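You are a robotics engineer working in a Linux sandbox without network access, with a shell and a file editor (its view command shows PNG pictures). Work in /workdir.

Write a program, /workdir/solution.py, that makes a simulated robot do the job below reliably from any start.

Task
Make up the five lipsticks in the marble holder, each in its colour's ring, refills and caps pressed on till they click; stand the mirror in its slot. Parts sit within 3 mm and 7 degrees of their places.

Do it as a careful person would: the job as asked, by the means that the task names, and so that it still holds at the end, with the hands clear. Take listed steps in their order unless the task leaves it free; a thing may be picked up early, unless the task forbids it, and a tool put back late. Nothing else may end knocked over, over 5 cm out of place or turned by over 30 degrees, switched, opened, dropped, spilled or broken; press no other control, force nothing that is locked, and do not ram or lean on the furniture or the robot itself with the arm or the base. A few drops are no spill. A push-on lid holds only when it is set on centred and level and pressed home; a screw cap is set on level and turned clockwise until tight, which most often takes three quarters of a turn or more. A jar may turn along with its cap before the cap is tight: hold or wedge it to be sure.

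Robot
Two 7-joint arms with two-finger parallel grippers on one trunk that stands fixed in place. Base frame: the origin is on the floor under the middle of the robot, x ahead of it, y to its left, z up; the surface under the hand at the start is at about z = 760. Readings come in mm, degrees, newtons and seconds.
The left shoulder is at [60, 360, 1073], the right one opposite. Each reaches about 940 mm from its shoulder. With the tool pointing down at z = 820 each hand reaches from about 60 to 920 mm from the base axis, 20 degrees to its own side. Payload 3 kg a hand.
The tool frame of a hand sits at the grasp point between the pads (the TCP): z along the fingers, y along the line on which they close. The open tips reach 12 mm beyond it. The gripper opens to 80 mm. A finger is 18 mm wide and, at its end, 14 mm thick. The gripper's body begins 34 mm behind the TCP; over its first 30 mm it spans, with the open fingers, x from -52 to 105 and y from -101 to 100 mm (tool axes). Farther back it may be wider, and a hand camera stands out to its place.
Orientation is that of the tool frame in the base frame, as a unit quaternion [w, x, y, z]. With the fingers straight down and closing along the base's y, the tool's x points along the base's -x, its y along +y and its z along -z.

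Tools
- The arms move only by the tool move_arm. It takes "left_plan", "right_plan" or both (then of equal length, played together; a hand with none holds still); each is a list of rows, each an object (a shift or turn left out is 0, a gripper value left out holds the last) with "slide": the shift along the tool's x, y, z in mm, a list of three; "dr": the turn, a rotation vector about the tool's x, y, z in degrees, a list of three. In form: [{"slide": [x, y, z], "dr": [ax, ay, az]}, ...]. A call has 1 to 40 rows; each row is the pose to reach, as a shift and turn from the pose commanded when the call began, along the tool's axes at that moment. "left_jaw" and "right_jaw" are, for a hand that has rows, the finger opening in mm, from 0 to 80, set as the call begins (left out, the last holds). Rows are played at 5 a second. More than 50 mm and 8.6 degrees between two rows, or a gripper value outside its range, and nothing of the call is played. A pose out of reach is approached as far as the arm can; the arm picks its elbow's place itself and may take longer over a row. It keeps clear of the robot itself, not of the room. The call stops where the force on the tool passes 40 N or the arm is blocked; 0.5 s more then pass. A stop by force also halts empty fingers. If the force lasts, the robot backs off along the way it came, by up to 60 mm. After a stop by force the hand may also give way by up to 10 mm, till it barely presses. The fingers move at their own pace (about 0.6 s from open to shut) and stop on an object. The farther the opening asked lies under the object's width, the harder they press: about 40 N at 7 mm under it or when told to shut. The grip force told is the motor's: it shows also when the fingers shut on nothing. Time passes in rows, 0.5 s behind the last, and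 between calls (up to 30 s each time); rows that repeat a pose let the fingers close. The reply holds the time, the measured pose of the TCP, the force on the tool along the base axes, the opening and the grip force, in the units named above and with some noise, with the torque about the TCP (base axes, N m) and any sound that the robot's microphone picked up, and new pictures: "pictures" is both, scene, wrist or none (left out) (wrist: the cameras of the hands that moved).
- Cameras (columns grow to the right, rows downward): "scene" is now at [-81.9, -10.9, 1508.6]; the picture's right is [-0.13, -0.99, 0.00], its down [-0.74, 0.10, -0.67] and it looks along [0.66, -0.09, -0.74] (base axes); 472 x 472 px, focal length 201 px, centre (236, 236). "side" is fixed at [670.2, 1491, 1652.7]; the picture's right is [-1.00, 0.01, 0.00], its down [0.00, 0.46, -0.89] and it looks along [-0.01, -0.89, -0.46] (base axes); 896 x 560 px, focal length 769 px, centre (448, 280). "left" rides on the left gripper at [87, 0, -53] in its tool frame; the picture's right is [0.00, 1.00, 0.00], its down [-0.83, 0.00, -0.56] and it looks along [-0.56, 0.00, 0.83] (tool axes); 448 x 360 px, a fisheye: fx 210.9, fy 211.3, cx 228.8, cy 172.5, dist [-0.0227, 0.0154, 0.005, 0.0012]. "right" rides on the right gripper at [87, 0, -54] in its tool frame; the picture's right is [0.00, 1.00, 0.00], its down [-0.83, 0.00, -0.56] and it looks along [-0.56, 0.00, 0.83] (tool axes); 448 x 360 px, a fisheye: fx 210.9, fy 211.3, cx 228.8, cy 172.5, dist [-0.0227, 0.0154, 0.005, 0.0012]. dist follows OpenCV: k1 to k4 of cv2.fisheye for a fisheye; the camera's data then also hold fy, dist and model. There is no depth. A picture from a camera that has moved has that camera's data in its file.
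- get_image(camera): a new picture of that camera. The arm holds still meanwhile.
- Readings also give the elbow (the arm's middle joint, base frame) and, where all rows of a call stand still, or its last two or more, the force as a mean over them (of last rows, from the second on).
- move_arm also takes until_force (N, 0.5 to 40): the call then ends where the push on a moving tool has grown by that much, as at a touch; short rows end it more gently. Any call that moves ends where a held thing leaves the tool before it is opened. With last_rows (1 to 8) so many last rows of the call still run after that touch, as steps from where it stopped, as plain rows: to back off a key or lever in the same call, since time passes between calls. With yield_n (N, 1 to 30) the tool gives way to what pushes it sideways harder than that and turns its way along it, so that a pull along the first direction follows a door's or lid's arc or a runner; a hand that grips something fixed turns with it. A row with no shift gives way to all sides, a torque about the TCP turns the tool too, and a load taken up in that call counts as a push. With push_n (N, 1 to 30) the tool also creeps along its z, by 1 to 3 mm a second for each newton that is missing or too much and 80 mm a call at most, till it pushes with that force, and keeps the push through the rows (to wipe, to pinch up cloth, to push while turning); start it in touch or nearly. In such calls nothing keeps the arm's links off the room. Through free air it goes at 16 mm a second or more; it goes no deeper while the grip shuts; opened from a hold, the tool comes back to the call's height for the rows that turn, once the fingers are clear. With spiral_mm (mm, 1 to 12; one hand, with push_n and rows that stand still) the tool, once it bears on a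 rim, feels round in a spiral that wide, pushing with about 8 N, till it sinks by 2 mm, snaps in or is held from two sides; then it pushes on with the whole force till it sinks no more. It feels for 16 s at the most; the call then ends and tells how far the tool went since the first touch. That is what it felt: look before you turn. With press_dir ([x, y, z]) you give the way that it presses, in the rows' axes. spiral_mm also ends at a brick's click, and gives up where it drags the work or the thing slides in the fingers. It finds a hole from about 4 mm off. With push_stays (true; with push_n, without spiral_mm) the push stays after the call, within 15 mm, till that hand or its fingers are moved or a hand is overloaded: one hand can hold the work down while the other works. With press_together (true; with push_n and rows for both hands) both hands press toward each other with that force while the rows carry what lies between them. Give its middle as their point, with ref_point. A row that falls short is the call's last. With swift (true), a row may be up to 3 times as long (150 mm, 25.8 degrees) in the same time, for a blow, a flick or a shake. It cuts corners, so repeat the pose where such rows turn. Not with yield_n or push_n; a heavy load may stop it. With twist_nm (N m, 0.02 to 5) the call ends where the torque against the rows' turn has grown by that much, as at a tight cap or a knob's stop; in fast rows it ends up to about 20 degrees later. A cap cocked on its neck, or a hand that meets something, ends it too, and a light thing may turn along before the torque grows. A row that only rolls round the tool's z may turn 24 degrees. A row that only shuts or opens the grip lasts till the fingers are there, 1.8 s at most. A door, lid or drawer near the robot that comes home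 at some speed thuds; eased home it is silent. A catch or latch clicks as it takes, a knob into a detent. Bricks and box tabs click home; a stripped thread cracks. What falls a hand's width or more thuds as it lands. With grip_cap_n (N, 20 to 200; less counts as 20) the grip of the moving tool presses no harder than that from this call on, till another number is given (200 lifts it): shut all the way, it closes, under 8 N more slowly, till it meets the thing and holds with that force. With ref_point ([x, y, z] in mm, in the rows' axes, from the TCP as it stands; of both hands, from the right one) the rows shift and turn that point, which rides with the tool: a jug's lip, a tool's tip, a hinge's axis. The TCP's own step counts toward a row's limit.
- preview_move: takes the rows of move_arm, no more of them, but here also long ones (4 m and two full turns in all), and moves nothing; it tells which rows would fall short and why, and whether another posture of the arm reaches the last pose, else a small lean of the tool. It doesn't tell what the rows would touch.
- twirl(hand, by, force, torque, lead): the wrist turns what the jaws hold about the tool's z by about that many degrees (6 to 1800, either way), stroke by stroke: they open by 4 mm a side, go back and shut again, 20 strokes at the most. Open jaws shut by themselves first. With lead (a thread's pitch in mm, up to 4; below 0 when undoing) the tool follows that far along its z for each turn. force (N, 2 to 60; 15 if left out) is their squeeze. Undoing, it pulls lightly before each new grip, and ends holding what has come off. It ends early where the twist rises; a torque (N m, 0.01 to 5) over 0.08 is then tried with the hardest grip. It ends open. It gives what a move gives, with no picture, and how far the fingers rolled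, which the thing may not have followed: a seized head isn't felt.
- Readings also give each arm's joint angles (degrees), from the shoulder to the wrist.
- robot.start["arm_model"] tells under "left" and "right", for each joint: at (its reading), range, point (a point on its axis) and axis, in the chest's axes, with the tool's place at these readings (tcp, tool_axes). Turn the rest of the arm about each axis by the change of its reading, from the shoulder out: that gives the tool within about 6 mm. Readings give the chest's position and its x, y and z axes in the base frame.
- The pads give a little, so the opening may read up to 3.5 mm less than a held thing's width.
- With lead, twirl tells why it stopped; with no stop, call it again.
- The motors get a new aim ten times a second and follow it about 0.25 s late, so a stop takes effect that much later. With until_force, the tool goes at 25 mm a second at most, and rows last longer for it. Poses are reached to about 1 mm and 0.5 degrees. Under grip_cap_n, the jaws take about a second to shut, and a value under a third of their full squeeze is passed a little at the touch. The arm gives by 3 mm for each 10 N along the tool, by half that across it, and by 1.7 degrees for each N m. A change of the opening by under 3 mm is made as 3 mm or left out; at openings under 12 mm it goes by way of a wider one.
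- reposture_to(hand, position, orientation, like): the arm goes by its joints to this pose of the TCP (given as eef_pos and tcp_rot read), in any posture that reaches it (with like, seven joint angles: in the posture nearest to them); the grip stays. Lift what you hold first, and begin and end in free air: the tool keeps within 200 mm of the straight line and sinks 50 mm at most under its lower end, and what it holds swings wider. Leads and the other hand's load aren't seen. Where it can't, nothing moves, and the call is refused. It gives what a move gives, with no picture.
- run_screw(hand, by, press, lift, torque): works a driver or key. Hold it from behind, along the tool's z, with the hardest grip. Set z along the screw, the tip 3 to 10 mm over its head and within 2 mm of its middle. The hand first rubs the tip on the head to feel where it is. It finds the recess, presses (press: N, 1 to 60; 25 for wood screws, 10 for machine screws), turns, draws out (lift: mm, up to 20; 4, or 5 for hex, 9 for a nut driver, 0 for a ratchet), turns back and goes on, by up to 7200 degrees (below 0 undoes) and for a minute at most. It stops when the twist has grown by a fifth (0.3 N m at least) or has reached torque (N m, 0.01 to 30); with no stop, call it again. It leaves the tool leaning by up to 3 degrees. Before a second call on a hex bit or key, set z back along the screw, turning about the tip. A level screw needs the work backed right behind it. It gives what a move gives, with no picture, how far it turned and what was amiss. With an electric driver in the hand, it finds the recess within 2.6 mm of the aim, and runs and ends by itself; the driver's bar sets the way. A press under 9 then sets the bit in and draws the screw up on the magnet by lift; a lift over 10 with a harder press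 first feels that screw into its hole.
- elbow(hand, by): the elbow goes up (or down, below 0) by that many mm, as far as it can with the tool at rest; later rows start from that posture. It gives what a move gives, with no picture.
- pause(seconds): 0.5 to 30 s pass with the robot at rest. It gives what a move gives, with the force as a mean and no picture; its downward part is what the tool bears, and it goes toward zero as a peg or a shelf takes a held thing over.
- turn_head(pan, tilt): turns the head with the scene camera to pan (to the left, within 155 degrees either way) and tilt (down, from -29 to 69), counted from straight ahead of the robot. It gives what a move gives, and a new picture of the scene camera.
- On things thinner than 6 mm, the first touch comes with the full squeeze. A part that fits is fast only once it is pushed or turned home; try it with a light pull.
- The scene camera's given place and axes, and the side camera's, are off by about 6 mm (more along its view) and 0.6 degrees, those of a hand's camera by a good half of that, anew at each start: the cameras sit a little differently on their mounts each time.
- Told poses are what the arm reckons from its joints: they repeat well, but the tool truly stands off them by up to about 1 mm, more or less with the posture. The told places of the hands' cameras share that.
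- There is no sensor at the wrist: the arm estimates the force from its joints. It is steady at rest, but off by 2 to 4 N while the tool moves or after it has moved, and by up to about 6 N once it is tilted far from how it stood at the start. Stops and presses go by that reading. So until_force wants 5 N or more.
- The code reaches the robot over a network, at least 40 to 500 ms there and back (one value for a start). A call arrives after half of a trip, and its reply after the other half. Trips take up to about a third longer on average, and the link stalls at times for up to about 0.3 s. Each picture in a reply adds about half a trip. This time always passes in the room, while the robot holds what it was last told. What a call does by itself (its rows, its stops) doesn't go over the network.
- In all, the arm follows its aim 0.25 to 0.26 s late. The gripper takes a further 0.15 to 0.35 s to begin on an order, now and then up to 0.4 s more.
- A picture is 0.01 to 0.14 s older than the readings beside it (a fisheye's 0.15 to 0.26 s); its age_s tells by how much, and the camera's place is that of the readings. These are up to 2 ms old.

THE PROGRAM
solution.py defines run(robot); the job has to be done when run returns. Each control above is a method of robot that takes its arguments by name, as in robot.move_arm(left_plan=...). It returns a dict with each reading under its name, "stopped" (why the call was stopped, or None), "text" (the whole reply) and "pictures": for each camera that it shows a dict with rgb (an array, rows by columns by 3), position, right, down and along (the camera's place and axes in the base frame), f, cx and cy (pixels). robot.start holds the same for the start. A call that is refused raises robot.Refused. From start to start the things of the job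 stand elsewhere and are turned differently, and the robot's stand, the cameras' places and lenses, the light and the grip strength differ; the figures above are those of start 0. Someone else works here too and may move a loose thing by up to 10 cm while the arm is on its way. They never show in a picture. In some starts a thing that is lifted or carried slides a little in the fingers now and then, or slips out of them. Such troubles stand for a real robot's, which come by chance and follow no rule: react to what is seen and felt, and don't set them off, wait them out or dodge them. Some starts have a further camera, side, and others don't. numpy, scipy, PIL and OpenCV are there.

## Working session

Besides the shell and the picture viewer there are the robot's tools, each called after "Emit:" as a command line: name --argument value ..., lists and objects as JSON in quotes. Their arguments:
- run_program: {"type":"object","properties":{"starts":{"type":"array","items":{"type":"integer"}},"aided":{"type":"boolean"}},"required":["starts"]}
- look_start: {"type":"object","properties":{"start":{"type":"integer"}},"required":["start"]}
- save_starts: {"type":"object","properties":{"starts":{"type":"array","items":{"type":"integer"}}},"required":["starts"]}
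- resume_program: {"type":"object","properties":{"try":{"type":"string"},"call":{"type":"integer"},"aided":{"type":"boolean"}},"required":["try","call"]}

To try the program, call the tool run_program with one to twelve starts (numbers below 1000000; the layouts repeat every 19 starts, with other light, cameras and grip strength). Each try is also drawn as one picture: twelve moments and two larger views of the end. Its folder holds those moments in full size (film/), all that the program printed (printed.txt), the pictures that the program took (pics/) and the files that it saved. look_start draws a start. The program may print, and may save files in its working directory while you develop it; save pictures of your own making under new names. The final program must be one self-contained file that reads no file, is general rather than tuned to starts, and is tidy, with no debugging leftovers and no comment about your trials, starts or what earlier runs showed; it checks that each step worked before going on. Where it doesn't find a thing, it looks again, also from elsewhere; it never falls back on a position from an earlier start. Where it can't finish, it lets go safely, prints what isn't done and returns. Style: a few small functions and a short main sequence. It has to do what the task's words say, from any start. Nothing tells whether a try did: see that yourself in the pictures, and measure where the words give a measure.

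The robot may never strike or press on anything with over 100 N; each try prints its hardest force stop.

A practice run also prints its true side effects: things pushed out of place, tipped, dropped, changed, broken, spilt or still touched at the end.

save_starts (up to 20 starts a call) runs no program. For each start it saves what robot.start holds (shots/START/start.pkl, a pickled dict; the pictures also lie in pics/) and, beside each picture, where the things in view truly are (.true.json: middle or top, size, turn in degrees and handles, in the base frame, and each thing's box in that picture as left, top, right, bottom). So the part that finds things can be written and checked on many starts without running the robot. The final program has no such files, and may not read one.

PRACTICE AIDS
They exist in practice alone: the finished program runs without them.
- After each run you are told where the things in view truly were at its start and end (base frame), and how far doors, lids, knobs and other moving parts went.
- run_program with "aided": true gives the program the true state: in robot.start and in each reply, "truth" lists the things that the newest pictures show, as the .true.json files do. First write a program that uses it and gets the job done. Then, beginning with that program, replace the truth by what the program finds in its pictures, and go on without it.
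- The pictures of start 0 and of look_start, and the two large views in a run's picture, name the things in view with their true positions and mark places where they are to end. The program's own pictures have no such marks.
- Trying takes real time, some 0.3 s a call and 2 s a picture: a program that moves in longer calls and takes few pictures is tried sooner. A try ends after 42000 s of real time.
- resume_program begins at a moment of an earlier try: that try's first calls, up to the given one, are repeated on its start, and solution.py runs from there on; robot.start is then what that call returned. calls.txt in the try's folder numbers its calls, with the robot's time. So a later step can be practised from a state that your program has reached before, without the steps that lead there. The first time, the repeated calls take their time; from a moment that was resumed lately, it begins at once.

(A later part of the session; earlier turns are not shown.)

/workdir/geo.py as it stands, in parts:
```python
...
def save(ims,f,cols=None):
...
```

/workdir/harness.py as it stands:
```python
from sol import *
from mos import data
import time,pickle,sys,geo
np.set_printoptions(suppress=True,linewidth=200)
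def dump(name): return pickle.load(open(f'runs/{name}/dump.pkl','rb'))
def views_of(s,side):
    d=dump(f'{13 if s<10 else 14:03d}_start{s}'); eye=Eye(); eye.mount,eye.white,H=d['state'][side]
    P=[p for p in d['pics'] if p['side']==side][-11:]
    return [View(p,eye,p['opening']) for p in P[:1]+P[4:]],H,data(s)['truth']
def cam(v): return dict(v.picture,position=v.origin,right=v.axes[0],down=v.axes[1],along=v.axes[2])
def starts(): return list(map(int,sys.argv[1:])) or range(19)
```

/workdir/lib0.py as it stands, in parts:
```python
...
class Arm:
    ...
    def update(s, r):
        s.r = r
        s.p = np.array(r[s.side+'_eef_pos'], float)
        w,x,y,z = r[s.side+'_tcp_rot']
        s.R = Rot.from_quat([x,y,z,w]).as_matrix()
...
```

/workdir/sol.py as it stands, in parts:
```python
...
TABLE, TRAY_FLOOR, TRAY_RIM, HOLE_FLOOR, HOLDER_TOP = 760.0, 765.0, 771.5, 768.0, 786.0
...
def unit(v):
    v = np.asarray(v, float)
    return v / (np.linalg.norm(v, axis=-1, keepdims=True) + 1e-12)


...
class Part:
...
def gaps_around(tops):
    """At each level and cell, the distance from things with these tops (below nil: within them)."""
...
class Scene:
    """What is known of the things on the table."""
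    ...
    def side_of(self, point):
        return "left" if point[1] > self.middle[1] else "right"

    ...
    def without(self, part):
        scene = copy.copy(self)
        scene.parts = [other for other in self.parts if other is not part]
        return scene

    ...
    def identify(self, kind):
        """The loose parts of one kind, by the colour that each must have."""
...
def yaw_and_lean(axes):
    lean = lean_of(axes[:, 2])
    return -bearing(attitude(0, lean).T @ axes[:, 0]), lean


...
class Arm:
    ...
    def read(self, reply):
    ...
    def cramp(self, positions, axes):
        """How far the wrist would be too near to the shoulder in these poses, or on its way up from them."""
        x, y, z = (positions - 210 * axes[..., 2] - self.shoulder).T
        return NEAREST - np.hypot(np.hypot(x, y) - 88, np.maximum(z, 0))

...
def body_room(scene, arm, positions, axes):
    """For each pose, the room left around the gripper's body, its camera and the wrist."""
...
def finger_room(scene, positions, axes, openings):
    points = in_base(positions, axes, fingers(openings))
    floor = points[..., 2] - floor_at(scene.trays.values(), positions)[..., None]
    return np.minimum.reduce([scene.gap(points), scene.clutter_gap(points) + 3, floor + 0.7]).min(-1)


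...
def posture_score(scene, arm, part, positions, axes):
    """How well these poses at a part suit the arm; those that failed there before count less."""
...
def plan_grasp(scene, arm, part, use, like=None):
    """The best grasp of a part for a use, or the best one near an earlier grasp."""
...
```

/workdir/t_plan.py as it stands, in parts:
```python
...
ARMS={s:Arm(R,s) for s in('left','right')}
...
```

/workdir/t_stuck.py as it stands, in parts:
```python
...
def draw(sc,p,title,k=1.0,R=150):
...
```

Emit:
run_program --starts '[38,42,43,51,35,36,49]'

```text
start 38: the program ran to its end; ended at 2035 s after 775 calls; force stops 0; side effects: none; picture: runs/022_start38/film.png
truly, at the start (base frame, mm): lipstick holder middle [543.0, -139.0, 773.0], turned 148.0 degrees; red lipstick case middle [525.0, 207.0, 785.0], turned -147.0 degrees; pink lipstick case middle [666.0, -489.0, 780.0], turned -96.0 degrees; orange lipstick case middle [600.0, 182.0, 785.0], turned -158.0 degrees; purple lipstick case middle [511.0, -524.0, 785.0], turned 88.0 degrees; brown lipstick case middle [603.0, 236.0, 785.0], turned 25.0 degrees; two-sided mirror middle [596.0, -426.0, 807.0], turned -96.0 degrees; red lipstick refill middle [482.0, -519.0, 773.0], turned 40.0 degrees; pink lipstick refill middle [662.0, 277.0, 768.0], turned -9.0 degrees; orange lipstick refill middle [588.0, -322.0, 773.0], turned -61.0 degrees; purple lipstick refill middle [485.0, 238.0, 773.0], turned 2.0 degrees; brown lipstick refill middle [460.0, 178.0, 768.0], turned -159.0 degrees; red lipstick cap middle [579.0, 391.0, 771.0], turned -163.0 degrees; pink lipstick cap middle [479.0, -373.0, 776.0], turned 63.0 degrees; orange lipstick cap middle [649.0, 343.0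, 771.0], turned 86.0 degrees; purple lipstick cap middle [584.0, -498.0, 776.0], turned -125.0 degrees
truly, at the end (base frame, mm): lipstick holder middle [543.0, -139.0, 773.0], turned 148.0 degrees; red lipstick case middle [622.0, -177.0, 788.0], turned 27.0 degrees; pink lipstick case middle [585.0, -154.0, 788.0], turned 42.0 degrees; orange lipstick case middle [548.0, -130.0, 788.0], turned 177.0 degrees; purple lipstick case middle [511.0, -107.0, 788.0], turned -39.0 degrees; brown lipstick case middle [473.0, -83.0, 788.0], turned 2.0 degrees; two-sided mirror middle [526.0, -165.0, 810.0], turned -33.0 degrees; red lipstick refill middle [622.0, -177.0, 822.0], turned 30.0 degrees; pink lipstick refill middle [585.0, -154.0, 822.0], turned -131.0 degrees; orange lipstick refill middle [548.0, -130.0, 822.0], turned -159.0 degrees; purple lipstick refill middle [511.0, -107.0, 822.0], turned -136.0 degrees; brown lipstick refill middle [473.0, -83.0, 822.0], turned -92.0 degrees; red lipstick cap middle [622.0, -177.0, 825.0], turned -125.0 degrees; pink lipstick cap middle [585.0, -154.0, 825.0], turned -111.0 degrees; orange lipstick cap middle [548.0, -130.0, 825.0], turned -29.0 degrees; purple lipstick cap middle [511.0, -107.0, 825.0], turned -125.0 degrees
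Trouble: the fingers missed the red refill.
The five lipsticks are made up and the mirror stands in its slot.

start 42: the program ran to its end; ended at 1868 s after 740 calls; force stops 0; side effects: none; picture: runs/022_start42/film.png
truly, at the start (base frame, mm): lipstick holder middle [588.0, -66.0, 773.0], turned 86.0 degrees; red lipstick case middle [596.0, 339.0, 785.0], turned -166.0 degrees; pink lipstick case middle [717.0, -247.0, 780.0], turned -1.0 degrees; orange lipstick case middle [650.0, 263.0, 785.0], turned 61.0 degrees; purple lipstick case middle [554.0, -359.0, 785.0], turned 12.0 degrees; brown lipstick case middle [572.0, 194.0, 785.0], turned 21.0 degrees; two-sided mirror middle [668.0, -380.0, 807.0], turned -90.0 degrees; red lipstick refill middle [497.0, -393.0, 768.0], turned 135.0 degrees; pink lipstick refill middle [511.0, 178.0, 768.0], turned -103.0 degrees; orange lipstick refill middle [498.0, -487.0, 768.0], turned 89.0 degrees; purple lipstick refill middle [653.0, 375.0, 768.0], turned 0.0 degrees; brown lipstick refill middle [737.0, 355.0, 768.0], turned -66.0 degrees; red lipstick cap middle [615.0, 198.0, 776.0], turned 162.0 degrees; pink lipstick cap middle [502.0, -452.0, 771.0], turned -4.0 degrees; orange lipstick cap middle [531.0, 95.0, 771.0], turned 167.0 degrees; purple lipstick cap middle [728.0, -425.0, 771.0], turned -95.0 degrees
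truly, at the end (base frame, mm): lipstick holder middle [588.0, -66.0, 773.0], turned 86.0 degrees; red lipstick case middle [593.0, -154.0, 788.0], turned 107.0 degrees; pink lipstick case middle [596.0, -110.0, 788.0], turned -15.0 degrees; orange lipstick case middle [598.0, -67.0, 788.0], turned -16.0 degrees; purple lipstick case middle [602.0, -23.0, 788.0], turned 105.0 degrees; brown lipstick case middle [604.0, 21.0, 788.0], turned -81.0 degrees; two-sided mirror middle [557.0, -63.0, 810.0], turned -94.0 degrees; red lipstick refill middle [593.0, -154.0, 822.0], turned -170.0 degrees; pink lipstick refill middle [596.0, -110.0, 822.0], turned 162.0 degrees; orange lipstick refill middle [598.0, -67.0, 822.0], turned -177.0 degrees; purple lipstick refill middle [602.0, -23.0, 822.0], turned 162.0 degrees; brown lipstick refill middle [604.0, 21.0, 822.0], turned 176.0 degrees; red lipstick cap middle [593.0, -154.0, 825.0], turned 175.0 degrees; pink lipstick cap middle [596.0, -110.0, 825.0], turned -155.0 degrees; orange lipstick cap middle [598.0, -67.0, 825.0], turned -72.0 degrees; purple lipstick cap middle [602.0, -23.0, 825.0], turned -140.0 degrees
Trouble: the left hand was stopped: stopped in row 4 (left hand): the held thing left the tool; the commanded pose is now the measured one.
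Trouble: it doesn't go in.
The five lipsticks are made up and the mirror stands in its slot.

start 43: the program ran to its end; ended at 2460 s after 881 calls; force stops 0; side effects: none; picture: runs/022_start43/film.png
truly, at the start (base frame, mm): lipstick holder middle [460.0, -14.0, 773.0], turned 16.0 degrees; red lipstick case middle [467.0, 193.0, 785.0], turned -123.0 degrees; pink lipstick case middle [477.0, -241.0, 780.0], turned -162.0 degrees; orange lipstick case middle [416.0, 271.0, 785.0], turned 141.0 degrees; purple lipstick case middle [427.0, -285.0, 785.0], turned -84.0 degrees; brown lipstick case middle [459.0, 376.0, 780.0], turned 29.0 degrees; two-sided mirror middle [518.0, -380.0, 807.0], turned -90.0 degrees; red lipstick refill middle [433.0, -338.0, 773.0], turned 20.0 degrees; pink lipstick refill middle [499.0, 113.0, 773.0], turned 50.0 degrees; orange lipstick refill middle [399.0, -333.0, 773.0], turned -54.0 degrees; purple lipstick refill middle [570.0, 268.0, 768.0], turned -1.0 degrees; brown lipstick refill middle [427.0, 132.0, 773.0], turned 130.0 degrees; red lipstick cap middle [510.0, 291.0, 792.0], turned -90.0 degrees; pink lipstick cap middle [520.0, -454.0, 776.0], turned 135.0 degrees; orange lipstick cap middle [508.0, 148.0, 776.0], turned -161.0 degrees; purple lipstick cap middle [582.0, -457.0, 771.0], turned 83.0 degrees
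truly, at the end (base frame, mm): lipstick holder middle [460.0, -14.0, 773.0], turned 16.0 degrees; red lipstick case middle [377.0, -47.0, 788.0], turned 72.0 degrees; pink lipstick case middle [420.0, -36.0, 788.0], turned -142.0 degrees; orange lipstick case middle [462.0, -23.0, 788.0], turned 94.0 degrees; purple lipstick case middle [504.0, -12.0, 788.0], turned -153.0 degrees; brown lipstick case middle [548.0, 0.0, 788.0], turned -125.0 degrees; two-sided mirror middle [452.0, 16.0, 810.0], turned -164.0 degrees; red lipstick refill middle [377.0, -47.0, 822.0], turned 117.0 degrees; pink lipstick refill middle [420.0, -36.0, 822.0], turned 158.0 degrees; orange lipstick refill middle [462.0, -23.0, 822.0], turned 97.0 degrees; purple lipstick refill middle [504.0, -12.0, 822.0], turned 119.0 degrees; brown lipstick refill middle [548.0, 0.0, 822.0], turned 114.0 degrees; red lipstick cap middle [377.0, -47.0, 825.0], turned -154.0 degrees; pink lipstick cap middle [420.0, -36.0, 825.0], turned 105.0 degrees; orange lipstick cap middle [462.0, -23.0, 825.0], turned 15.0 degrees; purple lipstick cap middle [504.0, -12.0, 825.0], turned 69.0 degrees
Trouble: the right hand fell short.
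Trouble: it doesn't go in.
Trouble: the fingers met something.
The five lipsticks are made up and the mirror stands in its slot.

start 51: the program ran to its end; ended at 3086 s after 950 calls; force stops 0; side effects: none; picture: runs/022_start51/film.png
truly, at the start (base frame, mm): lipstick holder middle [449.0, 65.0, 773.0], turned -11.0 degrees; red lipstick case middle [451.0, 313.0, 785.0], turned -46.0 degrees; pink lipstick case middle [388.0, -248.0, 785.0], turned 114.0 degrees; orange lipstick case middle [408.0, 249.0, 785.0], turned 150.0 degrees; purple lipstick case middle [442.0, -242.0, 785.0], turned 155.0 degrees; brown lipstick case middle [447.0, 360.0, 785.0], turned 78.0 degrees; two-sided mirror middle [504.0, -303.0, 807.0], turned -95.0 degrees; red lipstick refill middle [480.0, -412.0, 773.0], turned -115.0 degrees; pink lipstick refill middle [352.0, 316.0, 768.0], turned 168.0 degrees; orange lipstick refill middle [574.0, -323.0, 768.0], turned 32.0 degrees; purple lipstick refill middle [568.0, 416.0, 768.0], turned -67.0 degrees; brown lipstick refill middle [361.0, 236.0, 768.0], turned 97.0 degrees; red lipstick cap middle [518.0, 370.0, 792.0], turned -90.0 degrees; pink lipstick cap middle [437.0, -371.0, 776.0], turned -105.0 degrees; orange lipstick cap middle [472.0, 269.0, 776.0], turned -10.0 degrees; purple lipstick cap middle [502.0, -210.0, 776.0], turned -145.0 degrees
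truly, at the end (base frame, mm): lipstick holder middle [449.0, 65.0, 773.0], turned -11.0 degrees; red lipstick case middle [361.0, 73.0, 788.0], turned 75.0 degrees; pink lipstick case middle [405.0, 65.0, 788.0], turned -121.0 degrees; orange lipstick case middle [447.0, 56.0, 788.0], turned 143.0 degrees; purple lipstick case middle [490.0, 47.0, 788.0], turned -20.0 degrees; brown lipstick case middle [533.0, 38.0, 788.0], turned 114.0 degrees; two-sided mirror middle [456.0, 95.0, 810.0], turned -11.0 degrees; red lipstick refill middle [361.0, 73.0, 822.0], turned 158.0 degrees; pink lipstick refill middle [352.0, 316.0, 768.0], turned 168.0 degrees; orange lipstick refill middle [447.0, 56.0, 822.0], turned -107.0 degrees; purple lipstick refill middle [490.0, 47.0, 822.0], turned -109.0 degrees; brown lipstick refill middle [533.0, 38.0, 822.0], turned 114.0 degrees; red lipstick cap middle [361.0, 73.0, 825.0], turned -50.0 degrees; pink lipstick cap middle [408.0, -281.0, 776.0], turned 102.0 degrees; orange lipstick cap middle [447.0, 56.0, 825.0], turned -100.0 degrees; purple lipstick cap middle [490.0, 47.0, 825.0], turned -129.0 degrees
Trouble: the fingers missed the pink case.
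Trouble: there is no room for the fingers at the pink refill.
Trouble: there is no room for the fingers at the pink refill.
Trouble: there is no room for the fingers at the pink refill.
Trouble: there is no room for the fingers at the pink refill.
Trouble: there is no room for the fingers at the pink refill.
Trouble: there is no room for the fingers at the pink refill.
Trouble: there is no room for the fingers at the pink refill.
Trouble: there is no room for the fingers at the pink refill.
Trouble: there is no room for the fingers at the pink refill.
Trouble: there is no room for the fingers at the pink refill.
Not done: the pink refill isn't in; the pink cap isn't in.

start 35: the program ran to its end; ended at 1832 s after 822 calls; force stops 0; side effects: none; picture: runs/022_start35/film.png
truly, at the start (base frame, mm): lipstick holder middle [569.0, -15.0, 773.0], turned -79.0 degrees; red lipstick case middle [463.0, 349.0, 780.0], turned 17.0 degrees; pink lipstick case middle [589.0, -297.0, 785.0], turned 104.0 degrees; orange lipstick case middle [454.0, 429.0, 771.0], turned -90.0 degrees; purple lipstick case middle [436.0, -372.0, 771.0], turned -87.0 degrees; brown lipstick case middle [610.0, 166.0, 780.0], turned -75.0 degrees; two-sided mirror middle [618.0, -330.0, 807.0], turned -90.0 degrees; red lipstick refill middle [642.0, -446.0, 788.0], turned 137.0 degrees; pink lipstick refill middle [605.0, 329.0, 773.0], turned 116.0 degrees; orange lipstick refill middle [461.0, -225.0, 768.0], turned -179.0 degrees; purple lipstick refill middle [619.0, 417.0, 773.0], turned -37.0 degrees; brown lipstick refill middle [527.0, 377.0, 773.0], turned -170.0 degrees; red lipstick cap middle [657.0, 414.0, 776.0], turned -95.0 degrees; pink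 lipstick cap middle [545.0, -418.0, 776.0], turned 48.0 degrees; orange lipstick cap middle [639.0, 271.0, 776.0], turned -168.0 degrees; purple lipstick cap middle [580.0, -228.0, 776.0], turned 166.0 degrees
truly, at the end (base frame, mm): lipstick holder middle [569.0, -15.0, 773.0], turned -79.0 degrees; red lipstick case middle [542.0, 70.0, 788.0], turned -52.0 degrees; pink lipstick case middle [550.0, 27.0, 788.0], turned 38.0 degrees; orange lipstick case middle [558.0, -17.0, 788.0], turned 22.0 degrees; purple lipstick case middle [567.0, -60.0, 788.0], turned 179.0 degrees; brown lipstick case middle [575.0, -103.0, 788.0], turned -136.0 degrees; two-sided mirror middle [599.0, -9.0, 810.0], turned -80.0 degrees; red lipstick refill middle [542.0, 70.0, 822.0], turned -25.0 degrees; pink lipstick refill middle [550.0, 27.0, 822.0], turned -164.0 degrees; orange lipstick refill middle [558.0, -17.0, 822.0], turned -179.0 degrees; purple lipstick refill middle [567.0, -60.0, 822.0], turned 180.0 degrees; brown lipstick refill middle [575.0, -103.0, 822.0], turned -150.0 degrees; red lipstick cap middle [542.0, 70.0, 825.0], turned -165.0 degrees; pink lipstick cap middle [550.0, 27.0, 825.0], turned -170.0 degrees; orange lipstick cap middle [558.0, -17.0, 825.0], turned -170.0 degrees; purple lipstick cap middle [567.0, -60.0, 825.0], turned -170.0 degrees
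Trouble: the fingers met something.
Trouble: the fingers met something.
The five lipsticks are made up and the mirror stands in its slot.

start 36: the program ran to its end; ended at 1938 s after 778 calls; force stops 0; side effects: none; picture: runs/022_start36/film.png
truly, at the start (base frame, mm): lipstick holder middle [463.0, -116.0, 773.0], turned 59.0 degrees; red lipstick case middle [511.0, 327.0, 780.0], turned 2.0 degrees; pink lipstick case middle [453.0, -522.0, 785.0], turned 125.0 degrees; orange lipstick case middle [499.0, 218.0, 785.0], turned 62.0 degrees; purple lipstick case middle [541.0, -490.0, 785.0], turned 90.0 degrees; brown lipstick case middle [557.0, 203.0, 780.0], turned -10.0 degrees; two-sided mirror middle [528.0, -418.0, 807.0], turned -85.0 degrees; red lipstick refill middle [527.0, -329.0, 773.0], turned 105.0 degrees; pink lipstick refill middle [566.0, 311.0, 768.0], turned 173.0 degrees; orange lipstick refill middle [528.0, -522.0, 773.0], turned 139.0 degrees; purple lipstick refill middle [374.0, 323.0, 768.0], turned -163.0 degrees; brown lipstick refill middle [480.0, 157.0, 773.0], turned 30.0 degrees; red lipstick cap middle [482.0, 102.0, 776.0], turned 83.0 degrees; pink lipstick cap middle [473.0, -379.0, 776.0], turned -122.0 degrees; orange lipstick cap middle [519.0, 83.0, 776.0], turned 88.0 degrees; purple lipstick cap middle [359.0, -375.0, 771.0], turned -103.0 degrees
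truly, at the end (base frame, mm): lipstick holder middle [463.0, -116.0, 773.0], turned 59.0 degrees; red lipstick case middle [427.0, -197.0, 788.0], turned -110.0 degrees; pink lipstick case middle [449.0, -158.0, 788.0], turned -85.0 degrees; orange lipstick case middle [472.0, -122.0, 788.0], turned -49.0 degrees; purple lipstick case middle [494.0, -84.0, 788.0], turned -99.0 degrees; brown lipstick case middle [517.0, -47.0, 788.0], turned -118.0 degrees; two-sided mirror middle [437.0, -100.0, 810.0], turned -121.0 degrees; red lipstick refill middle [427.0, -197.0, 822.0], turned -26.0 degrees; pink lipstick refill middle [449.0, -158.0, 822.0], turned 162.0 degrees; orange lipstick refill middle [472.0, -122.0, 822.0], turned 144.0 degrees; purple lipstick refill middle [494.0, -84.0, 822.0], turned -132.0 degrees; brown lipstick refill middle [517.0, -47.0, 822.0], turned 163.0 degrees; red lipstick cap middle [427.0, -197.0, 825.0], turned 150.0 degrees; pink lipstick cap middle [449.0, -158.0, 825.0], turned 150.0 degrees; orange lipstick cap middle [472.0, -122.0, 825.0], turned 146.0 degrees; purple lipstick cap middle [494.0, -84.0, 825.0], turned -89.0 degrees
Trouble: the fingers missed the red case.
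Trouble: the purple cap isn't where it was.
The five lipsticks are made up and the mirror stands in its slot.

start 49: the program ran to its end; ended at 1955 s after 761 calls; force stops 0; side effects: none; picture: runs/022_start49/film.png
truly, at the start (base frame, mm): lipstick holder middle [646.0, -35.0, 773.0], turned 89.0 degrees; red lipstick case middle [699.0, 342.0, 785.0], turned -36.0 degrees; pink lipstick case middle [640.0, -386.0, 785.0], turned -40.0 degrees; orange lipstick case middle [722.0, 246.0, 785.0], turned -93.0 degrees; purple lipstick case middle [606.0, -192.0, 780.0], turned 161.0 degrees; brown lipstick case middle [620.0, 408.0, 785.0], turned -96.0 degrees; two-sided mirror middle [718.0, -330.0, 807.0], turned -90.0 degrees; red lipstick refill middle [596.0, -336.0, 773.0], turned -20.0 degrees; pink lipstick refill middle [584.0, 361.0, 773.0], turned -3.0 degrees; orange lipstick refill middle [688.0, -274.0, 773.0], turned 17.0 degrees; purple lipstick refill middle [760.0, 162.0, 768.0], turned 121.0 degrees; brown lipstick refill middle [583.0, 263.0, 773.0], turned -18.0 degrees; red lipstick cap middle [607.0, 324.0, 776.0], turned -79.0 degrees; pink lipstick cap middle [633.0, -429.0, 776.0], turned 163.0 degrees; orange lipstick cap middle [713.0, 292.0, 776.0], turned -165.0 degrees; purple lipstick cap middle [774.0, -386.0, 771.0], turned -68.0 degrees
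truly, at the end (base frame, mm): lipstick holder middle [645.0, -35.0, 773.0], turned 89.0 degrees; red lipstick case middle [654.0, -123.0, 788.0], turned -80.0 degrees; pink lipstick case middle [655.0, -80.0, 788.0], turned -10.0 degrees; orange lipstick case middle [656.0, -35.0, 788.0], turned -169.0 degrees; purple lipstick case middle [655.0, 9.0, 788.0], turned -150.0 degrees; brown lipstick case middle [656.0, 53.0, 788.0], turned -173.0 degrees; two-sided mirror middle [615.0, -35.0, 810.0], turned -91.0 degrees; red lipstick refill middle [654.0, -123.0, 822.0], turned -174.0 degrees; pink lipstick refill middle [655.0, -80.0, 822.0], turned 165.0 degrees; orange lipstick refill middle [656.0, -35.0, 822.0], turned -167.0 degrees; purple lipstick refill middle [655.0, 9.0, 822.0], turned 158.0 degrees; brown lipstick refill middle [656.0, 53.0, 822.0], turned -172.0 degrees; red lipstick cap middle [654.0, -123.0, 825.0], turned 180.0 degrees; pink lipstick cap middle [655.0, -80.0, 825.0], turned -177.0 degrees; orange lipstick cap middle [656.0, -35.0, 825.0], turned 180.0 degrees; purple lipstick cap middle [655.0, 9.0, 825.0], turned -159.0 degrees
Trouble: there is no room for the fingers at the purple cap.
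Trouble: there is no room for the fingers at the purple cap.
The five lipsticks are made up and the mirror stands in its slot.
```

```bash
cd /workdir && python3 lg3.py 022_start38 022_start42 022_start43 022_start51 022_start35 022_start36 022_start49 | cut -c1-200; grep -h "^hang\|^cpu" runs/022*/log.txt; for s in 38 42 43 51 35 36 49; do grep -A200 "== mirror" runs/022_start$s/log.txt | grep "^mirror" | cut -c1-90; done
```

```text
--- 022_start38 14/16 first tap
red refill passed r -2.31 !the fingers missed the red refill
pink refill pushed l -1.82
pink cap passed r -0.76 5 taps [-0.5 -0.28 26.84] [-0.75 -0.11 26.84] [0.39 -0.05 26.54] .. [0.15 0.76 0.44] slid [0. -1.19 0.6] 0.54 
purple cap passed r -0.48 3 taps [-0.69 0.12 29.8] [-0.56 -0.22 29.7] [1.66 0.17 2.] .. [1.66 0.17 2.] slid [0. -1.2 -0.84] 0.65 
hang [-2.91 -5.25 17.9]
--- 022_start42 14/17 first tap
pink case in r -0.76 2 taps [0.13 -0.87 14.47] [-0.51 0.27 -0.52] .. [-0.51 0.27 -0.52] slid [-0.01 0.43 0.63] 0.83 
brown case in l -0.78 4 taps [0.33 0.24 14.94] [-0.68 0.13 15.44] [0.41 -0.06 14.55] .. [-0.15 -0.51 -0.36] slid [0. 0.23 0.16] 0.92 
pink refill moved l -4.29 !the left hand was stopped: stopped in row 4 (left hand): the h
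orange cap passed l -1.3 slid [0.02 0.56 7.28] 0.54 
orange cap passed l -1.3 !it doesn't go in
purple cap moved r -7.18
purple cap passed r -2.68 2 taps [-0.33 0.89 27.6] [-0.09 -0.13 0.8] .. [-0.09 -0.13 0.8] slid [0. 0.54 0.5] 0.66 
hang [-6.34 0.89 17.9]
--- 022_start43 14/17 first tap
red case in l -0.73 3 taps [1.06 0.08 17.14] [-1.77 -0.17 19.25] [1.68 -0.06 1.44] .. [1.68 -0.06 1.44] slid [0. -1.03 -1.44] 0.74 
brown case in l -0.69 9 taps [1.48 -0.51 15.11] [-1.55 -0.07 17.99] [1.08 0.21 14.7] .. [1.78 0.18 0.11] slid [0. 0.02 0.2] 0.7 
pink refill passed l -3.4 !the right hand fell short
purple refill pushed l -1.66
purple cap passed r -0.68 slid [0. 0.87 5.87] 0.37 
purple cap passed r -0.68 3 taps [0.9 0.3 20.2] [-1.87 -0.55 21.7] [0.93 -0.11 -4.8] .. [0.93 -0.11 -4.8] slid [0. 0.87 5.87] 0.37 
purple cap passed r -0.68 !it doesn't go in
brown cap passed l -0.29 !the fingers met something
hang [-1.55 6.12 17.9]
--- 022_start51 11/14 first tap
red case in l -0.76 11 taps [-0.69 0.09 17.05] [-0.87 0.22 16.95] [0.31 -0.08 16.06] .. [1.93 -0.03 -0.12] slid [-0.01 0.78 -0.46] 0.77 
pink case in r -0.73 !the fingers missed the pink case
purple case in r -0.74 7 taps [-0.71 -0.41 13.44] [-0.53 0.06 14.24] [0.49 0.09 14.95] .. [-1.21 0.09 -1.36] slid [0. -0.69 1.15] 0.51 
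pink cap moved r -4.68
red refill pushed r -4.18
red refill pushed r -2.35
brown refill pushed l -5.58
pink refill moved l -11.85
pink refill moved l -11.85 !there is no room for the fingers at the pink refill
pink refill moved l -11.87
pink refill moved l -11.87 !there is no room for the fingers at the pink refill
pink refill moved l -13.87
pink refill moved l -13.87 !there is no room for the fingers at the pink refill
pink refill pushed l -8.16
--- 022_start35 9/16 first tap
red case in l -0.71 11 taps [0.09 0.71 16.66] [-0.85 0.25 17.36] [0.24 -0.17 16.96] .. [1.61 0.68 0.16] slid [0. -1.34 -0.66] 0.68 
purple case passed r -0.72 3 taps [0.83 0.93 16.19] [-2.44 -0.76 18.87] [1.38 0.41 0.69] .. [1.38 0.41 0.69] slid [-0. -1.07 -0.63] 0.82 
orange refill pushed r -1.16
orange refill passed r -2.12 !the fingers met something
orange refill passed r -4.3 !the fingers met something
orange refill passed r -1.38 3 taps [-0.28 0.54 9.02] [-0.69 0.57 9.32] [0.53 -0.54 2.52] .. [0.53 -0.54 2.52] slid [-0. -1.19 -1.2] 0.82 
red cap passed l -0.82 11 taps [-0.14 -0.84 31.31] [-0.56 0.41 31.21] [0.76 -0.17 29.81] .. [1.49 0.06 3.11] slid [0. -0.19 -0.69] 0.7 
orange cap passed l -0.27 3 taps [0.82 -0.64 28.16] [-1.4 -0.12 29.47] [0.91 0.1 1.76] .. [0.91 0.1 1.76] slid [-0. 0.4 0.38] 0.74 
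purple cap passed r -2.46 5 taps [-0.28 0.88 28.06] [-0.93 0.57 28.56] [0.53 0.32 27.76] .. [-0.1 1.21 1.76] slid [-0. -0.91 -0.27] 0.79 
brown cap passed l -0.39 14 taps [0.1 -0.12 31.03] [-0.93 0. 31.33] [0.86 0.22 30.13] .. [0.91 -0.88 3.33] slid [0.01 -0.73 -3.36] 0.73 
hang [6.69 1.52 18.2]
--- 022_start36 14/16 first tap
red case in l -0.71 !the fingers missed the red case
purple case in r -1.83 2 taps [1.15 0.02 13.53] [-1.02 0.14 -1.42] .. [-1.02 0.14 -1.42] slid [-0.21 -0.62 1.34] 0.7 
purple refill pushed l -1.15
brown cap passed l -0.34 3 taps [-0.79 -0.5 27.39] [-0.78 -0.28 27.59] [0.48 0.63 0.99] .. [0.48 0.63 0.99] slid [-0. -0.94 -0.44] 0.81 
purple cap passed r -0.52 !the purple cap isn't where it was
hang [-5.51 3.31 17.6]
--- 022_start49 9/16 first tap
red case in l -0.76 slid [0.02 -1.69 -0.52] 0.78 
orange case in l -0.74 9 taps [0.18 0.74 16.31] [-1.83 -0.46 18.3] [0.98 0.54 16.21] .. [0.97 1.04 0.51] slid [-0. -1.25 -0.71] 0.82 
brown case in l -0.69 5 taps [0.85 1.2 15.55] [-0.34 0.6 16.75] [0.95 -0.3 16.25] .. [0.99 1.2 0.25] slid [0. -1.1 -0.35] 0.9 
orange refill passed r -1.39 slid [0. -1.6 -1.16] 0.86 
orange refill passed r -1.39 5 taps [-0.44 1.1 9.53] [-1.13 -0.3 11.44] [1.47 -0.7 11.03] .. [0.54 1.6 2.43] slid [0. -1.6 -1.16] 0.86 
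orange cap passed l -0.27 3 taps [-0.05 -0.51 24.61] [-1.05 0.19 25.61] [0.76 -0.11 -2.39] .. [0.76 -0.11 -2.39] slid [0. -0.11 3.99] 0.49 
brown cap passed l -1.08 3 taps [-0.5 -0.67 31.14] [-0.9 0.03 31.34] [0.91 -0.17 3.53] .. [0.91 -0.17 3.53] slid [0.01 -0.53 -2.04] 0.73 
red cap passed l -0.27 3 taps [-0.31 -0.6 28.4] [-0.61 0. 28.9] [0.57 0.3 2.] .. [0.57 0.3 2.] slid [-0. 0.09 0.36] 0.51 
purple cap moved r -20.9
purple cap moved r -20.9 !there is no room for the fingers at the purple cap
purple cap moved r -8.04
purple cap moved r -8.04 !there is no room for the fingers at the purple cap
purple cap moved r -5.17
purple cap passed r -2.63 9 taps [0. 0.89 28.46] [-1.69 0.69 29.86] [0.71 -0.51 29.56] .. [0.86 0.69 2.06] slid [0. -0.99 -0.55] 0.73 
hang [ 6.69  1.52 18.2 ]
cpu 190.36
hang [-5.51  3.31 17.6 ]
cpu 278.15
hang [-2.91 -5.25 17.9 ]
cpu 247.04
hang [-6.34  0.89 17.9 ]
cpu 336.83
hang [-1.55  6.12 17.9 ]
cpu 349.45
hang [-6.6  -0.06 18.3 ]
cpu 370.15
hang [ 0.74  6.3  18.1 ]
cpu 1231.39
mirror [ 595.21 -425.42   84.35] [-0.89  0.53  0.64] 0.48
mirror [ 525.38 -164.64  147.53] [-0.94 -0.57 -0.35] 0.59
mirror [ 667.76 -381.44   89.82] [-0.02  1.28 -0.16] 0.63
mirror [557.1  -63.95  84.9 ] [-1.31  0.34 -0.41] 0.56
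mirror [ 518.12 -380.17   89.61] [ 1.03 -0.17 -0.68] 0.6
mirror [452.13  15.13  15.49] [ 0.91 -0.1   0.13] 0.56
mirror [ 504.1  -303.88   85.22] [-0.63 -0.13  0.4 ] 0.61
mirror [458.16  94.25 348.99] [ 1.89 -0.72  0.33] 0.55
mirror [ 618.04 -329.87   89.56] [ 0.16  0.11 -0.01] 0.56
mirror [598.52  -8.65 280.07] [ 0.26  0.26 -0.54] 0.51
mirror [ 529.83 -420.38   95.36] [0.45 1.28 0.77] 0.59
mirror [ 437.5  -100.97   59.62] [ 0.08 -0.28  0.98] 0.54
mirror [ 717.63 -329.27   89.81] [ 0.47  0.01 -0.24] 0.57
mirror [613.44 -34.98  88.15] [-0.86 -0.77 -0.78] 0.49
```

View /workdir/runs/022_start51/film.png

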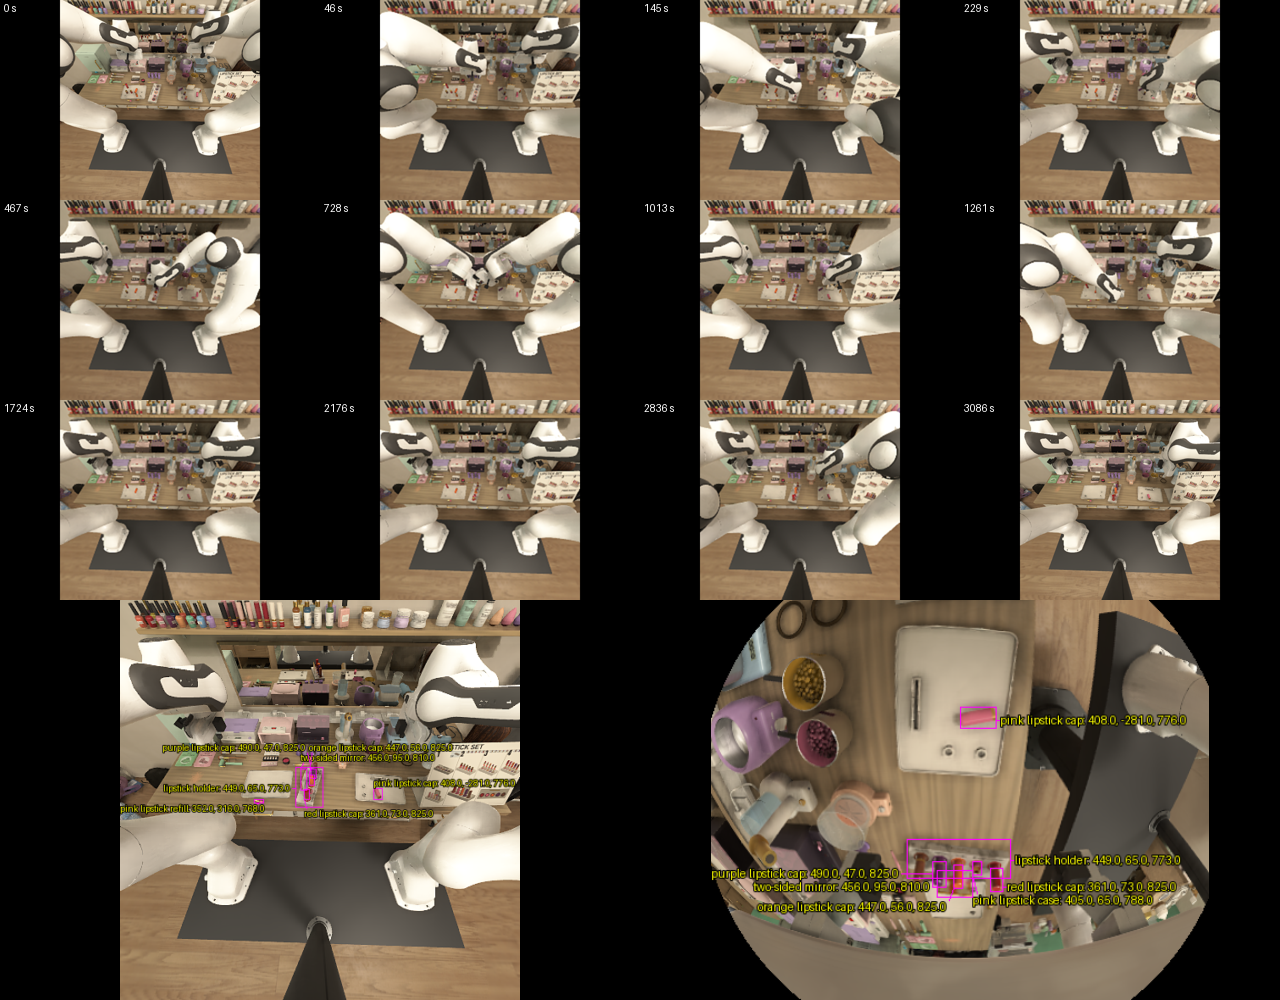

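```bash
cd /workdir && export OMP_NUM_THREADS=1 OPENBLAS_NUM_THREADS=1 && grep -E "option pink refill|^snapshot|^==|^tray|    pink refill|TROUBLE" runs/022_start51/log.txt | cut -c1-120 | sed -n '30,110p'; cat t_stuck.py t_push.py
```

```text
== orange refill passed right -1.32 None
snapshot 9
  option pink refill passed -16.74
  option pink refill moved -12.49
  option pink refill pushed -inf
== pink cap moved right -4.68 None
snapshot 10
  option pink refill passed -16.74
  option pink refill moved -12.49
  option pink refill pushed -inf
== red refill pushed right -4.18 [-65.15  34.56   0.  ]
snapshot 11
tray [ 449.34 -297.87   -4.94] 0.67
  option pink refill passed -16.74
  option pink refill moved -12.49
== red refill pushed right -2.35 [ 6.33 76.19  0.  ]
snapshot 12
tray [ 449.12 -298.24   -4.86] 0.58
== red refill passed right -2.03 None
snapshot 13
  option pink refill passed -16.74
  option pink refill moved -12.49
  option pink refill pushed -inf
== brown refill pushed left -5.58 [-16.65 -75.27   0.  ]
snapshot 14
tray [463.92 290.03   0.12] 0.81
    pink refill [352.85 316.57 768.2 ] [-0.21 -0.98  0.  ] 0.84 [0.57 0.19]
  option pink refill passed -16.19
  option pink refill moved -11.85
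== brown refill moved left -0.37 None
snapshot 15
  option pink refill passed -16.19
== brown refill passed left -1.28 None
snapshot 16
  option pink refill passed -16.19
  option pink refill moved -11.85
  option pink refill pushed -inf
== pink refill moved left -11.85 None
snapshot 17
TROUBLE there is no room for the fingers at the pink refill
tray [464.14 290.1    0.21] 0.81
    pink refill [353.   316.69 768.2 ] [-0.21 -0.98  0.  ] 0.84 [0.58 0.19]
tray [ 449.6  -298.34   -4.85] 0.55
    pink refill [ 691.03 -365.8   783.09] [0.8  0.48 0.37] 0.64 [0.52 0.25]
  option pink refill passed -16.24
  option pink refill moved -11.87
  option pink refill pushed -inf
== pink refill moved left -11.87 None
snapshot 18
TROUBLE there is no room for the fingers at the pink refill
tray [464.04 290.05   0.06] 0.82
    pink refill [353.07 316.62 768.2 ] [-0.22 -0.98  0.  ] 0.84 [0.58 0.19]
tray [ 449.17 -298.35   -4.85] 0.55
  option pink refill passed -16.63
  option pink refill moved -13.87
  option pink refill pushed -inf
== pink refill moved left -13.87 None
snapshot 19
TROUBLE there is no room for the fingers at the pink refill
tray [463.94 289.85   0.19] 0.82
    pink refill [352.91 316.32 768.2 ] [-0.21 -0.98  0.  ] 0.84 [0.58 0.19]
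tray [ 449.14 -298.25   -4.83] 0.54
  option pink refill passed -16.11
  option pink refill moved -11.76
  option pink refill pushed -8.16
== pink refill pushed left -8.16 [ -9.75 -45.64   0.  ]
snapshot 20
TROUBLE there is no room for the fingers at the pink refill
tray [464.12 289.86   0.21] 0.81
    pink refill [353.23 316.7  768.2 ] [-0.22 -0.98  0.  ] 0.84 [0.57 0.19]
tray [ 449.38 -298.25   -4.76] 0.53
  option pink refill passed -16.56
  option pink refill moved -12.21
  option pink refill pushed -inf
== pink refill moved left -12.21 None
snapshot 21
TROUBLE there is no room for the fingers at the pink refill
tray [463.95 289.87   0.19] 0.81
    pink refill [353.12 316.3  768.2 ] [-0.21 -0.98  0.  ] 0.84 [0.58 0.19]
tray [ 449.25 -298.32   -4.81] 0.54
  option pink refill passed -16.76
# collects the parts that have no fair grasp, each with its scene
from t_plan import *
def one(s):
    sc=load(s); out=[]
    for kind in PROFILES:
        while sc.due(kind):
            P=[p for c,p in sc.identify(kind).items() if c in sc.due(kind)]; best=None
            for use in('taken','moved'):
                for p in P:
                    g=plan_grasp(sc,ARMS[sc.side_of(p.centre)],p,use if use=='moved' else 'in' if p.axis[2]>.9 else 'passed')
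                    if best is None or g.score>best.score: best=g
                    if best.score>FAIR: break
                if best.score>FAIR: break
            p=best.part
            if best.score<FAIR: out.append((s,sc.parts.index(p),copy.deepcopy(sc.parts),list(sc.placed),best.score))
            sc.parts.remove(p); sc.placed.append((kind,p.colour))
    return out
def stuck():
    for s,i,parts,placed,score in pickle.load(open('data/stuck.pkl','rb')):
        sc=load(s); sc.parts,sc.placed=parts,placed
        yield s,sc,parts[i],score
def draw(sc,p,title,k=1.0,R=150):
    cells=at_height(p.centre,0)+grid(np.arange(R,-R,-1/k),np.arange(R,-R,-1/k),[0])[:,:,0]
    idx=np.round((cells[...,:2]-PLOT[0,0,:2])/VOXEL).astype(int); h=sc.heights[idx[...,0].clip(0,PLOT.shape[0]-1),idx[...,1].clip(0,PLOT.shape[1]-1)]
    im=np.full(cells.shape,235,np.uint8); m=h>0
    im[m]=cv2.applyColorMap((np.clip(h/120,0,1)*255).astype(np.uint8),cv2.COLORMAP_TURBO)[...,::-1][m]
    for t in sc.trays.values(): im[abs(depth_in(t,cells)-2)<2]=90
    for pose,half,corner,top in sc.blocks(): im[depth_in(pose,cells,half,corner)>0]=(150,150,150) if top<800 else 0
    for pose,half,corner,top in sc.blocks():
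        if top>800: im[depth_in(pose,cells,half,corner)>0]=0
    for q in sc.parts: im[q.gap(at_level(cells,q.centre[2]))<0]=(255,0,255) if q is p else (0,110,0)
    cv2.putText(im,title,(3,14),0,.45,(0,0,0),1); return im
if __name__=='__main__':
    import multiprocessing as mp
    with mp.Pool(2) as P: out=sum(P.map(one,range(19),1),[])
    pickle.dump(out,open('data/stuck.pkl','wb'))
    geo.save([draw(sc,p,f'{n}: s{s} {p} {q:.0f}',0.8) for n,(s,sc,p,q) in enumerate(stuck())],'v/a.png',8)
from t_stuck import *
def d2(sc,g):
    if g.position is None: return 'none'
    o=sc.without(g.part)
    t='%s %s %.1f (lean %.0f f%.1f b%.0f w%.0f'%(g.use,g.part,g.score,np.degrees(np.arccos(-g.axes[2,2])),finger_room(o,g.position[None],g.axes[None],np.array([g.opening]))[0],body_room(sc,g.arm,g.position[None],g.axes[None])[0],g.opening)
    if g.stroke is not None: t+=' %s%.0f'%('slide' if abs(unit(g.stroke)@g.part.axis)>.5 else 'roll',np.linalg.norm(g.stroke))
    else: t+=' skew%.0f'%np.degrees(np.arcsin(abs(g.axes[:,1]@g.part.axis)))
    return t+')'
ALL=list(pickle.load(open('data/stuck.pkl','rb')))
def one(n):
    s,i,parts,placed,score=ALL[n]; sc=load(s); sc.parts,sc.placed=parts,placed; p=parts[i]; t=time.time(); row=[]; best=None
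    for plans in list(options(sc,ARMS,[p]))[1:]:
        for g in plans:
            row.append('%s %.0f'%(g.use[0],g.score))
            if best is None or g.score>best.score: best=g
        if best.score>FAIR: break
    print(n,f's{s}',p,'%.0f'%score,'%.0fs'%(time.time()-t),row,d2(sc,best),flush=True)
    return best.position,best.axes,best.opening,best.stroke,d2(sc,best)
if __name__=='__main__':
    import multiprocessing as mp
    N=list(map(int,sys.argv[1:])) or range(len(ALL))
    with mp.Pool(2) as P: R=P.map(one,N,1)
    pickle.dump(dict(zip(N,R)),open('data/push.pkl','wb'))
```

```bash
cd /workdir && export OMP_NUM_THREADS=1 OPENBLAS_NUM_THREADS=1 && head -30 t_plan.py; cat > t_snap.py <<'EOF'
from t_stuck import *
def snap(run,i):
    d=dump(run)['state']['scenes'][i]; sc=Scene(); vars(sc).update(d); sc.parts=[Part(**p) for p in d['parts']]
    sc.heights=d['heights'].astype(float); sc.clutter=gaps_around(TABLE+np.where(sc.heights>150,285,sc.heights)); return sc
def part_of(sc,colour,kind): return sc.identify(kind)[colour]
def snaps(run,text):
    L=open(f'runs/{run}/log.txt').read().split('\n')
    return [int(L[k+1].split()[1]) for k,l in enumerate(L) if l.startswith('== '+text)]
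def d2(sc,g):
    if g.position is None: return 'none'
    o=sc.without(g.part); P,A=g.position[None],g.axes[None]
    t='%s %s %.1f (lean %.0f yaw %.0f f%.1f b%.0f w%.0f cramp %.0f post %.1f'%(g.use,g.part,g.score,np.degrees(np.arccos(-g.axes[2,2])),yaw_and_lean(g.axes)[0],finger_room(o,P,A,np.array([g.opening]))[0],body_room(sc,g.arm,P,A)[0],g.opening,g.arm.cramp(P,A)[0],posture_score(sc,g.arm,g.part,P,A)[0])
    if g.stroke is not None: t+=' %s%.0f'%('slide' if abs(unit(g.stroke)@g.part.axis)>.5 else 'roll',np.linalg.norm(g.stroke))
    else: t+=' skew%.0f'%np.degrees(np.arcsin(abs(g.axes[:,1]@g.part.axis)))
    return t+')'
CASES=[('022_start51',17,'pink','refill'),('022_start49',snaps('022_start49','purple cap')[0],'purple','cap'),('022_start42',snaps('022_start42','purple cap')[0],'purple','cap'),
       ('020_start29',snaps('020_start29','orange refill')[0],'orange','refill'),('022_start51',14,'brown','refill'),('022_start35',snaps('022_start35','orange refill')[1],'orange','refill')]
if __name__=='__main__':
    ims=[]
    for run,i,c,k in CASES:
        sc=snap(run,i); p=part_of(sc,c,k); ims.append(draw(sc,p,f'{run} {p}',1.6))
        print(run,p,p.centre.round(1),p.axis.round(2),d2(sc,plan_grasp(sc,ARMS[sc.side_of(p.centre)],p,'moved')))
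    geo.save(ims,'v/a.png',3)
EOF
python3 t_snap.py
```

```text
from harness import *
class R: start={f'{s}_{k}':v for s in('left','right') for k,v in dict(tcp_rot=[0,0,1,0],opening=80,eef_pos=[0,0,0],contact_force=[0,0,0]).items()}
ARMS={s:Arm(R,s) for s in('left','right')}
def load(s):
    sc=pickle.load(open(f'data/scene{s}.pkl','rb')); sc.tried=[]
    solid = LEVELS[:, None, None] - TABLE <= np.where(sc.heights > 150, 285, sc.heights); size=[8,4,4]
    sc.clutter = ndimage.distance_transform_edt(~solid, size) - ndimage.distance_transform_edt(solid, size)
    return sc
def desc(sc,g):
    p=g.part
    if g.position is None: return 'none'
    return '%.1f(l%.0f f%.1f b%.0f w%.0f)'%(g.score,np.degrees(np.arccos(-g.axes[2,2])),finger_room(sc,g.position[None],g.axes[None],np.array([g.opening]),p)[0],body_room(sc,g.arm,g.position[None],g.axes[None])[0],g.opening)
def one(s):
    t=time.time(); sc=load(s); row=[]
    for kind in PROFILES:
        n=0
        while sc.due(kind):
            g=choose(sc,ARMS,kind); p=g.part; n+=1
            if g.score<-3.6 or g.use=='pushed':
                row.append(f"{p.colour[:3]}-{kind}{'^' if p.axis[2]>.9 else ''} {g.use} {desc(sc,g)}"+(' %s%.0f'%('slide' if abs(unit(g.stroke)@p.axis)>.5 else 'roll',np.linalg.norm(g.stroke)) if g.stroke is not None else ''))
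            if g.use=='pushed' and g.score>POOR-2 and n<12: p.centre=p.centre+g.stroke-g.row[4]*unit(g.stroke); continue
            sc.parts.remove(p); sc.placed.append((kind,p.colour))
    print(s,'%.0fs'%(time.time()-t),*row,sep='; ',flush=True)
if __name__=='__main__':
  import multiprocessing as mp
  with mp.Pool(2) as P: P.map(one,starts(),1)Traceback (most recent call last):
  File "/workdir/t_snap.py", line 1, in <module>
    from t_stuck import *
  File "/workdir/t_stuck.py", line 2, in <module>
    from t_plan import *
  File "/workdir/t_plan.py", line 3, in <module>
    ARMS={s:Arm(R,s) for s in('left','right')}
            ~~~^^^^^
  File "/workdir/sol.py", line 841, in __init__
    self.read(robot.start)
    ~~~~~~~~~^^^^^^^^^^^^^
  File "/workdir/sol.py", line 851, in read
    self.reply, self.angles = reply, reply[f"{self.side}_joint angles"]
                                     ~~~~~^^^^^^^^^^^^^^^^^^^^^^^^^^^^^
KeyError: 'left_joint angles'
```

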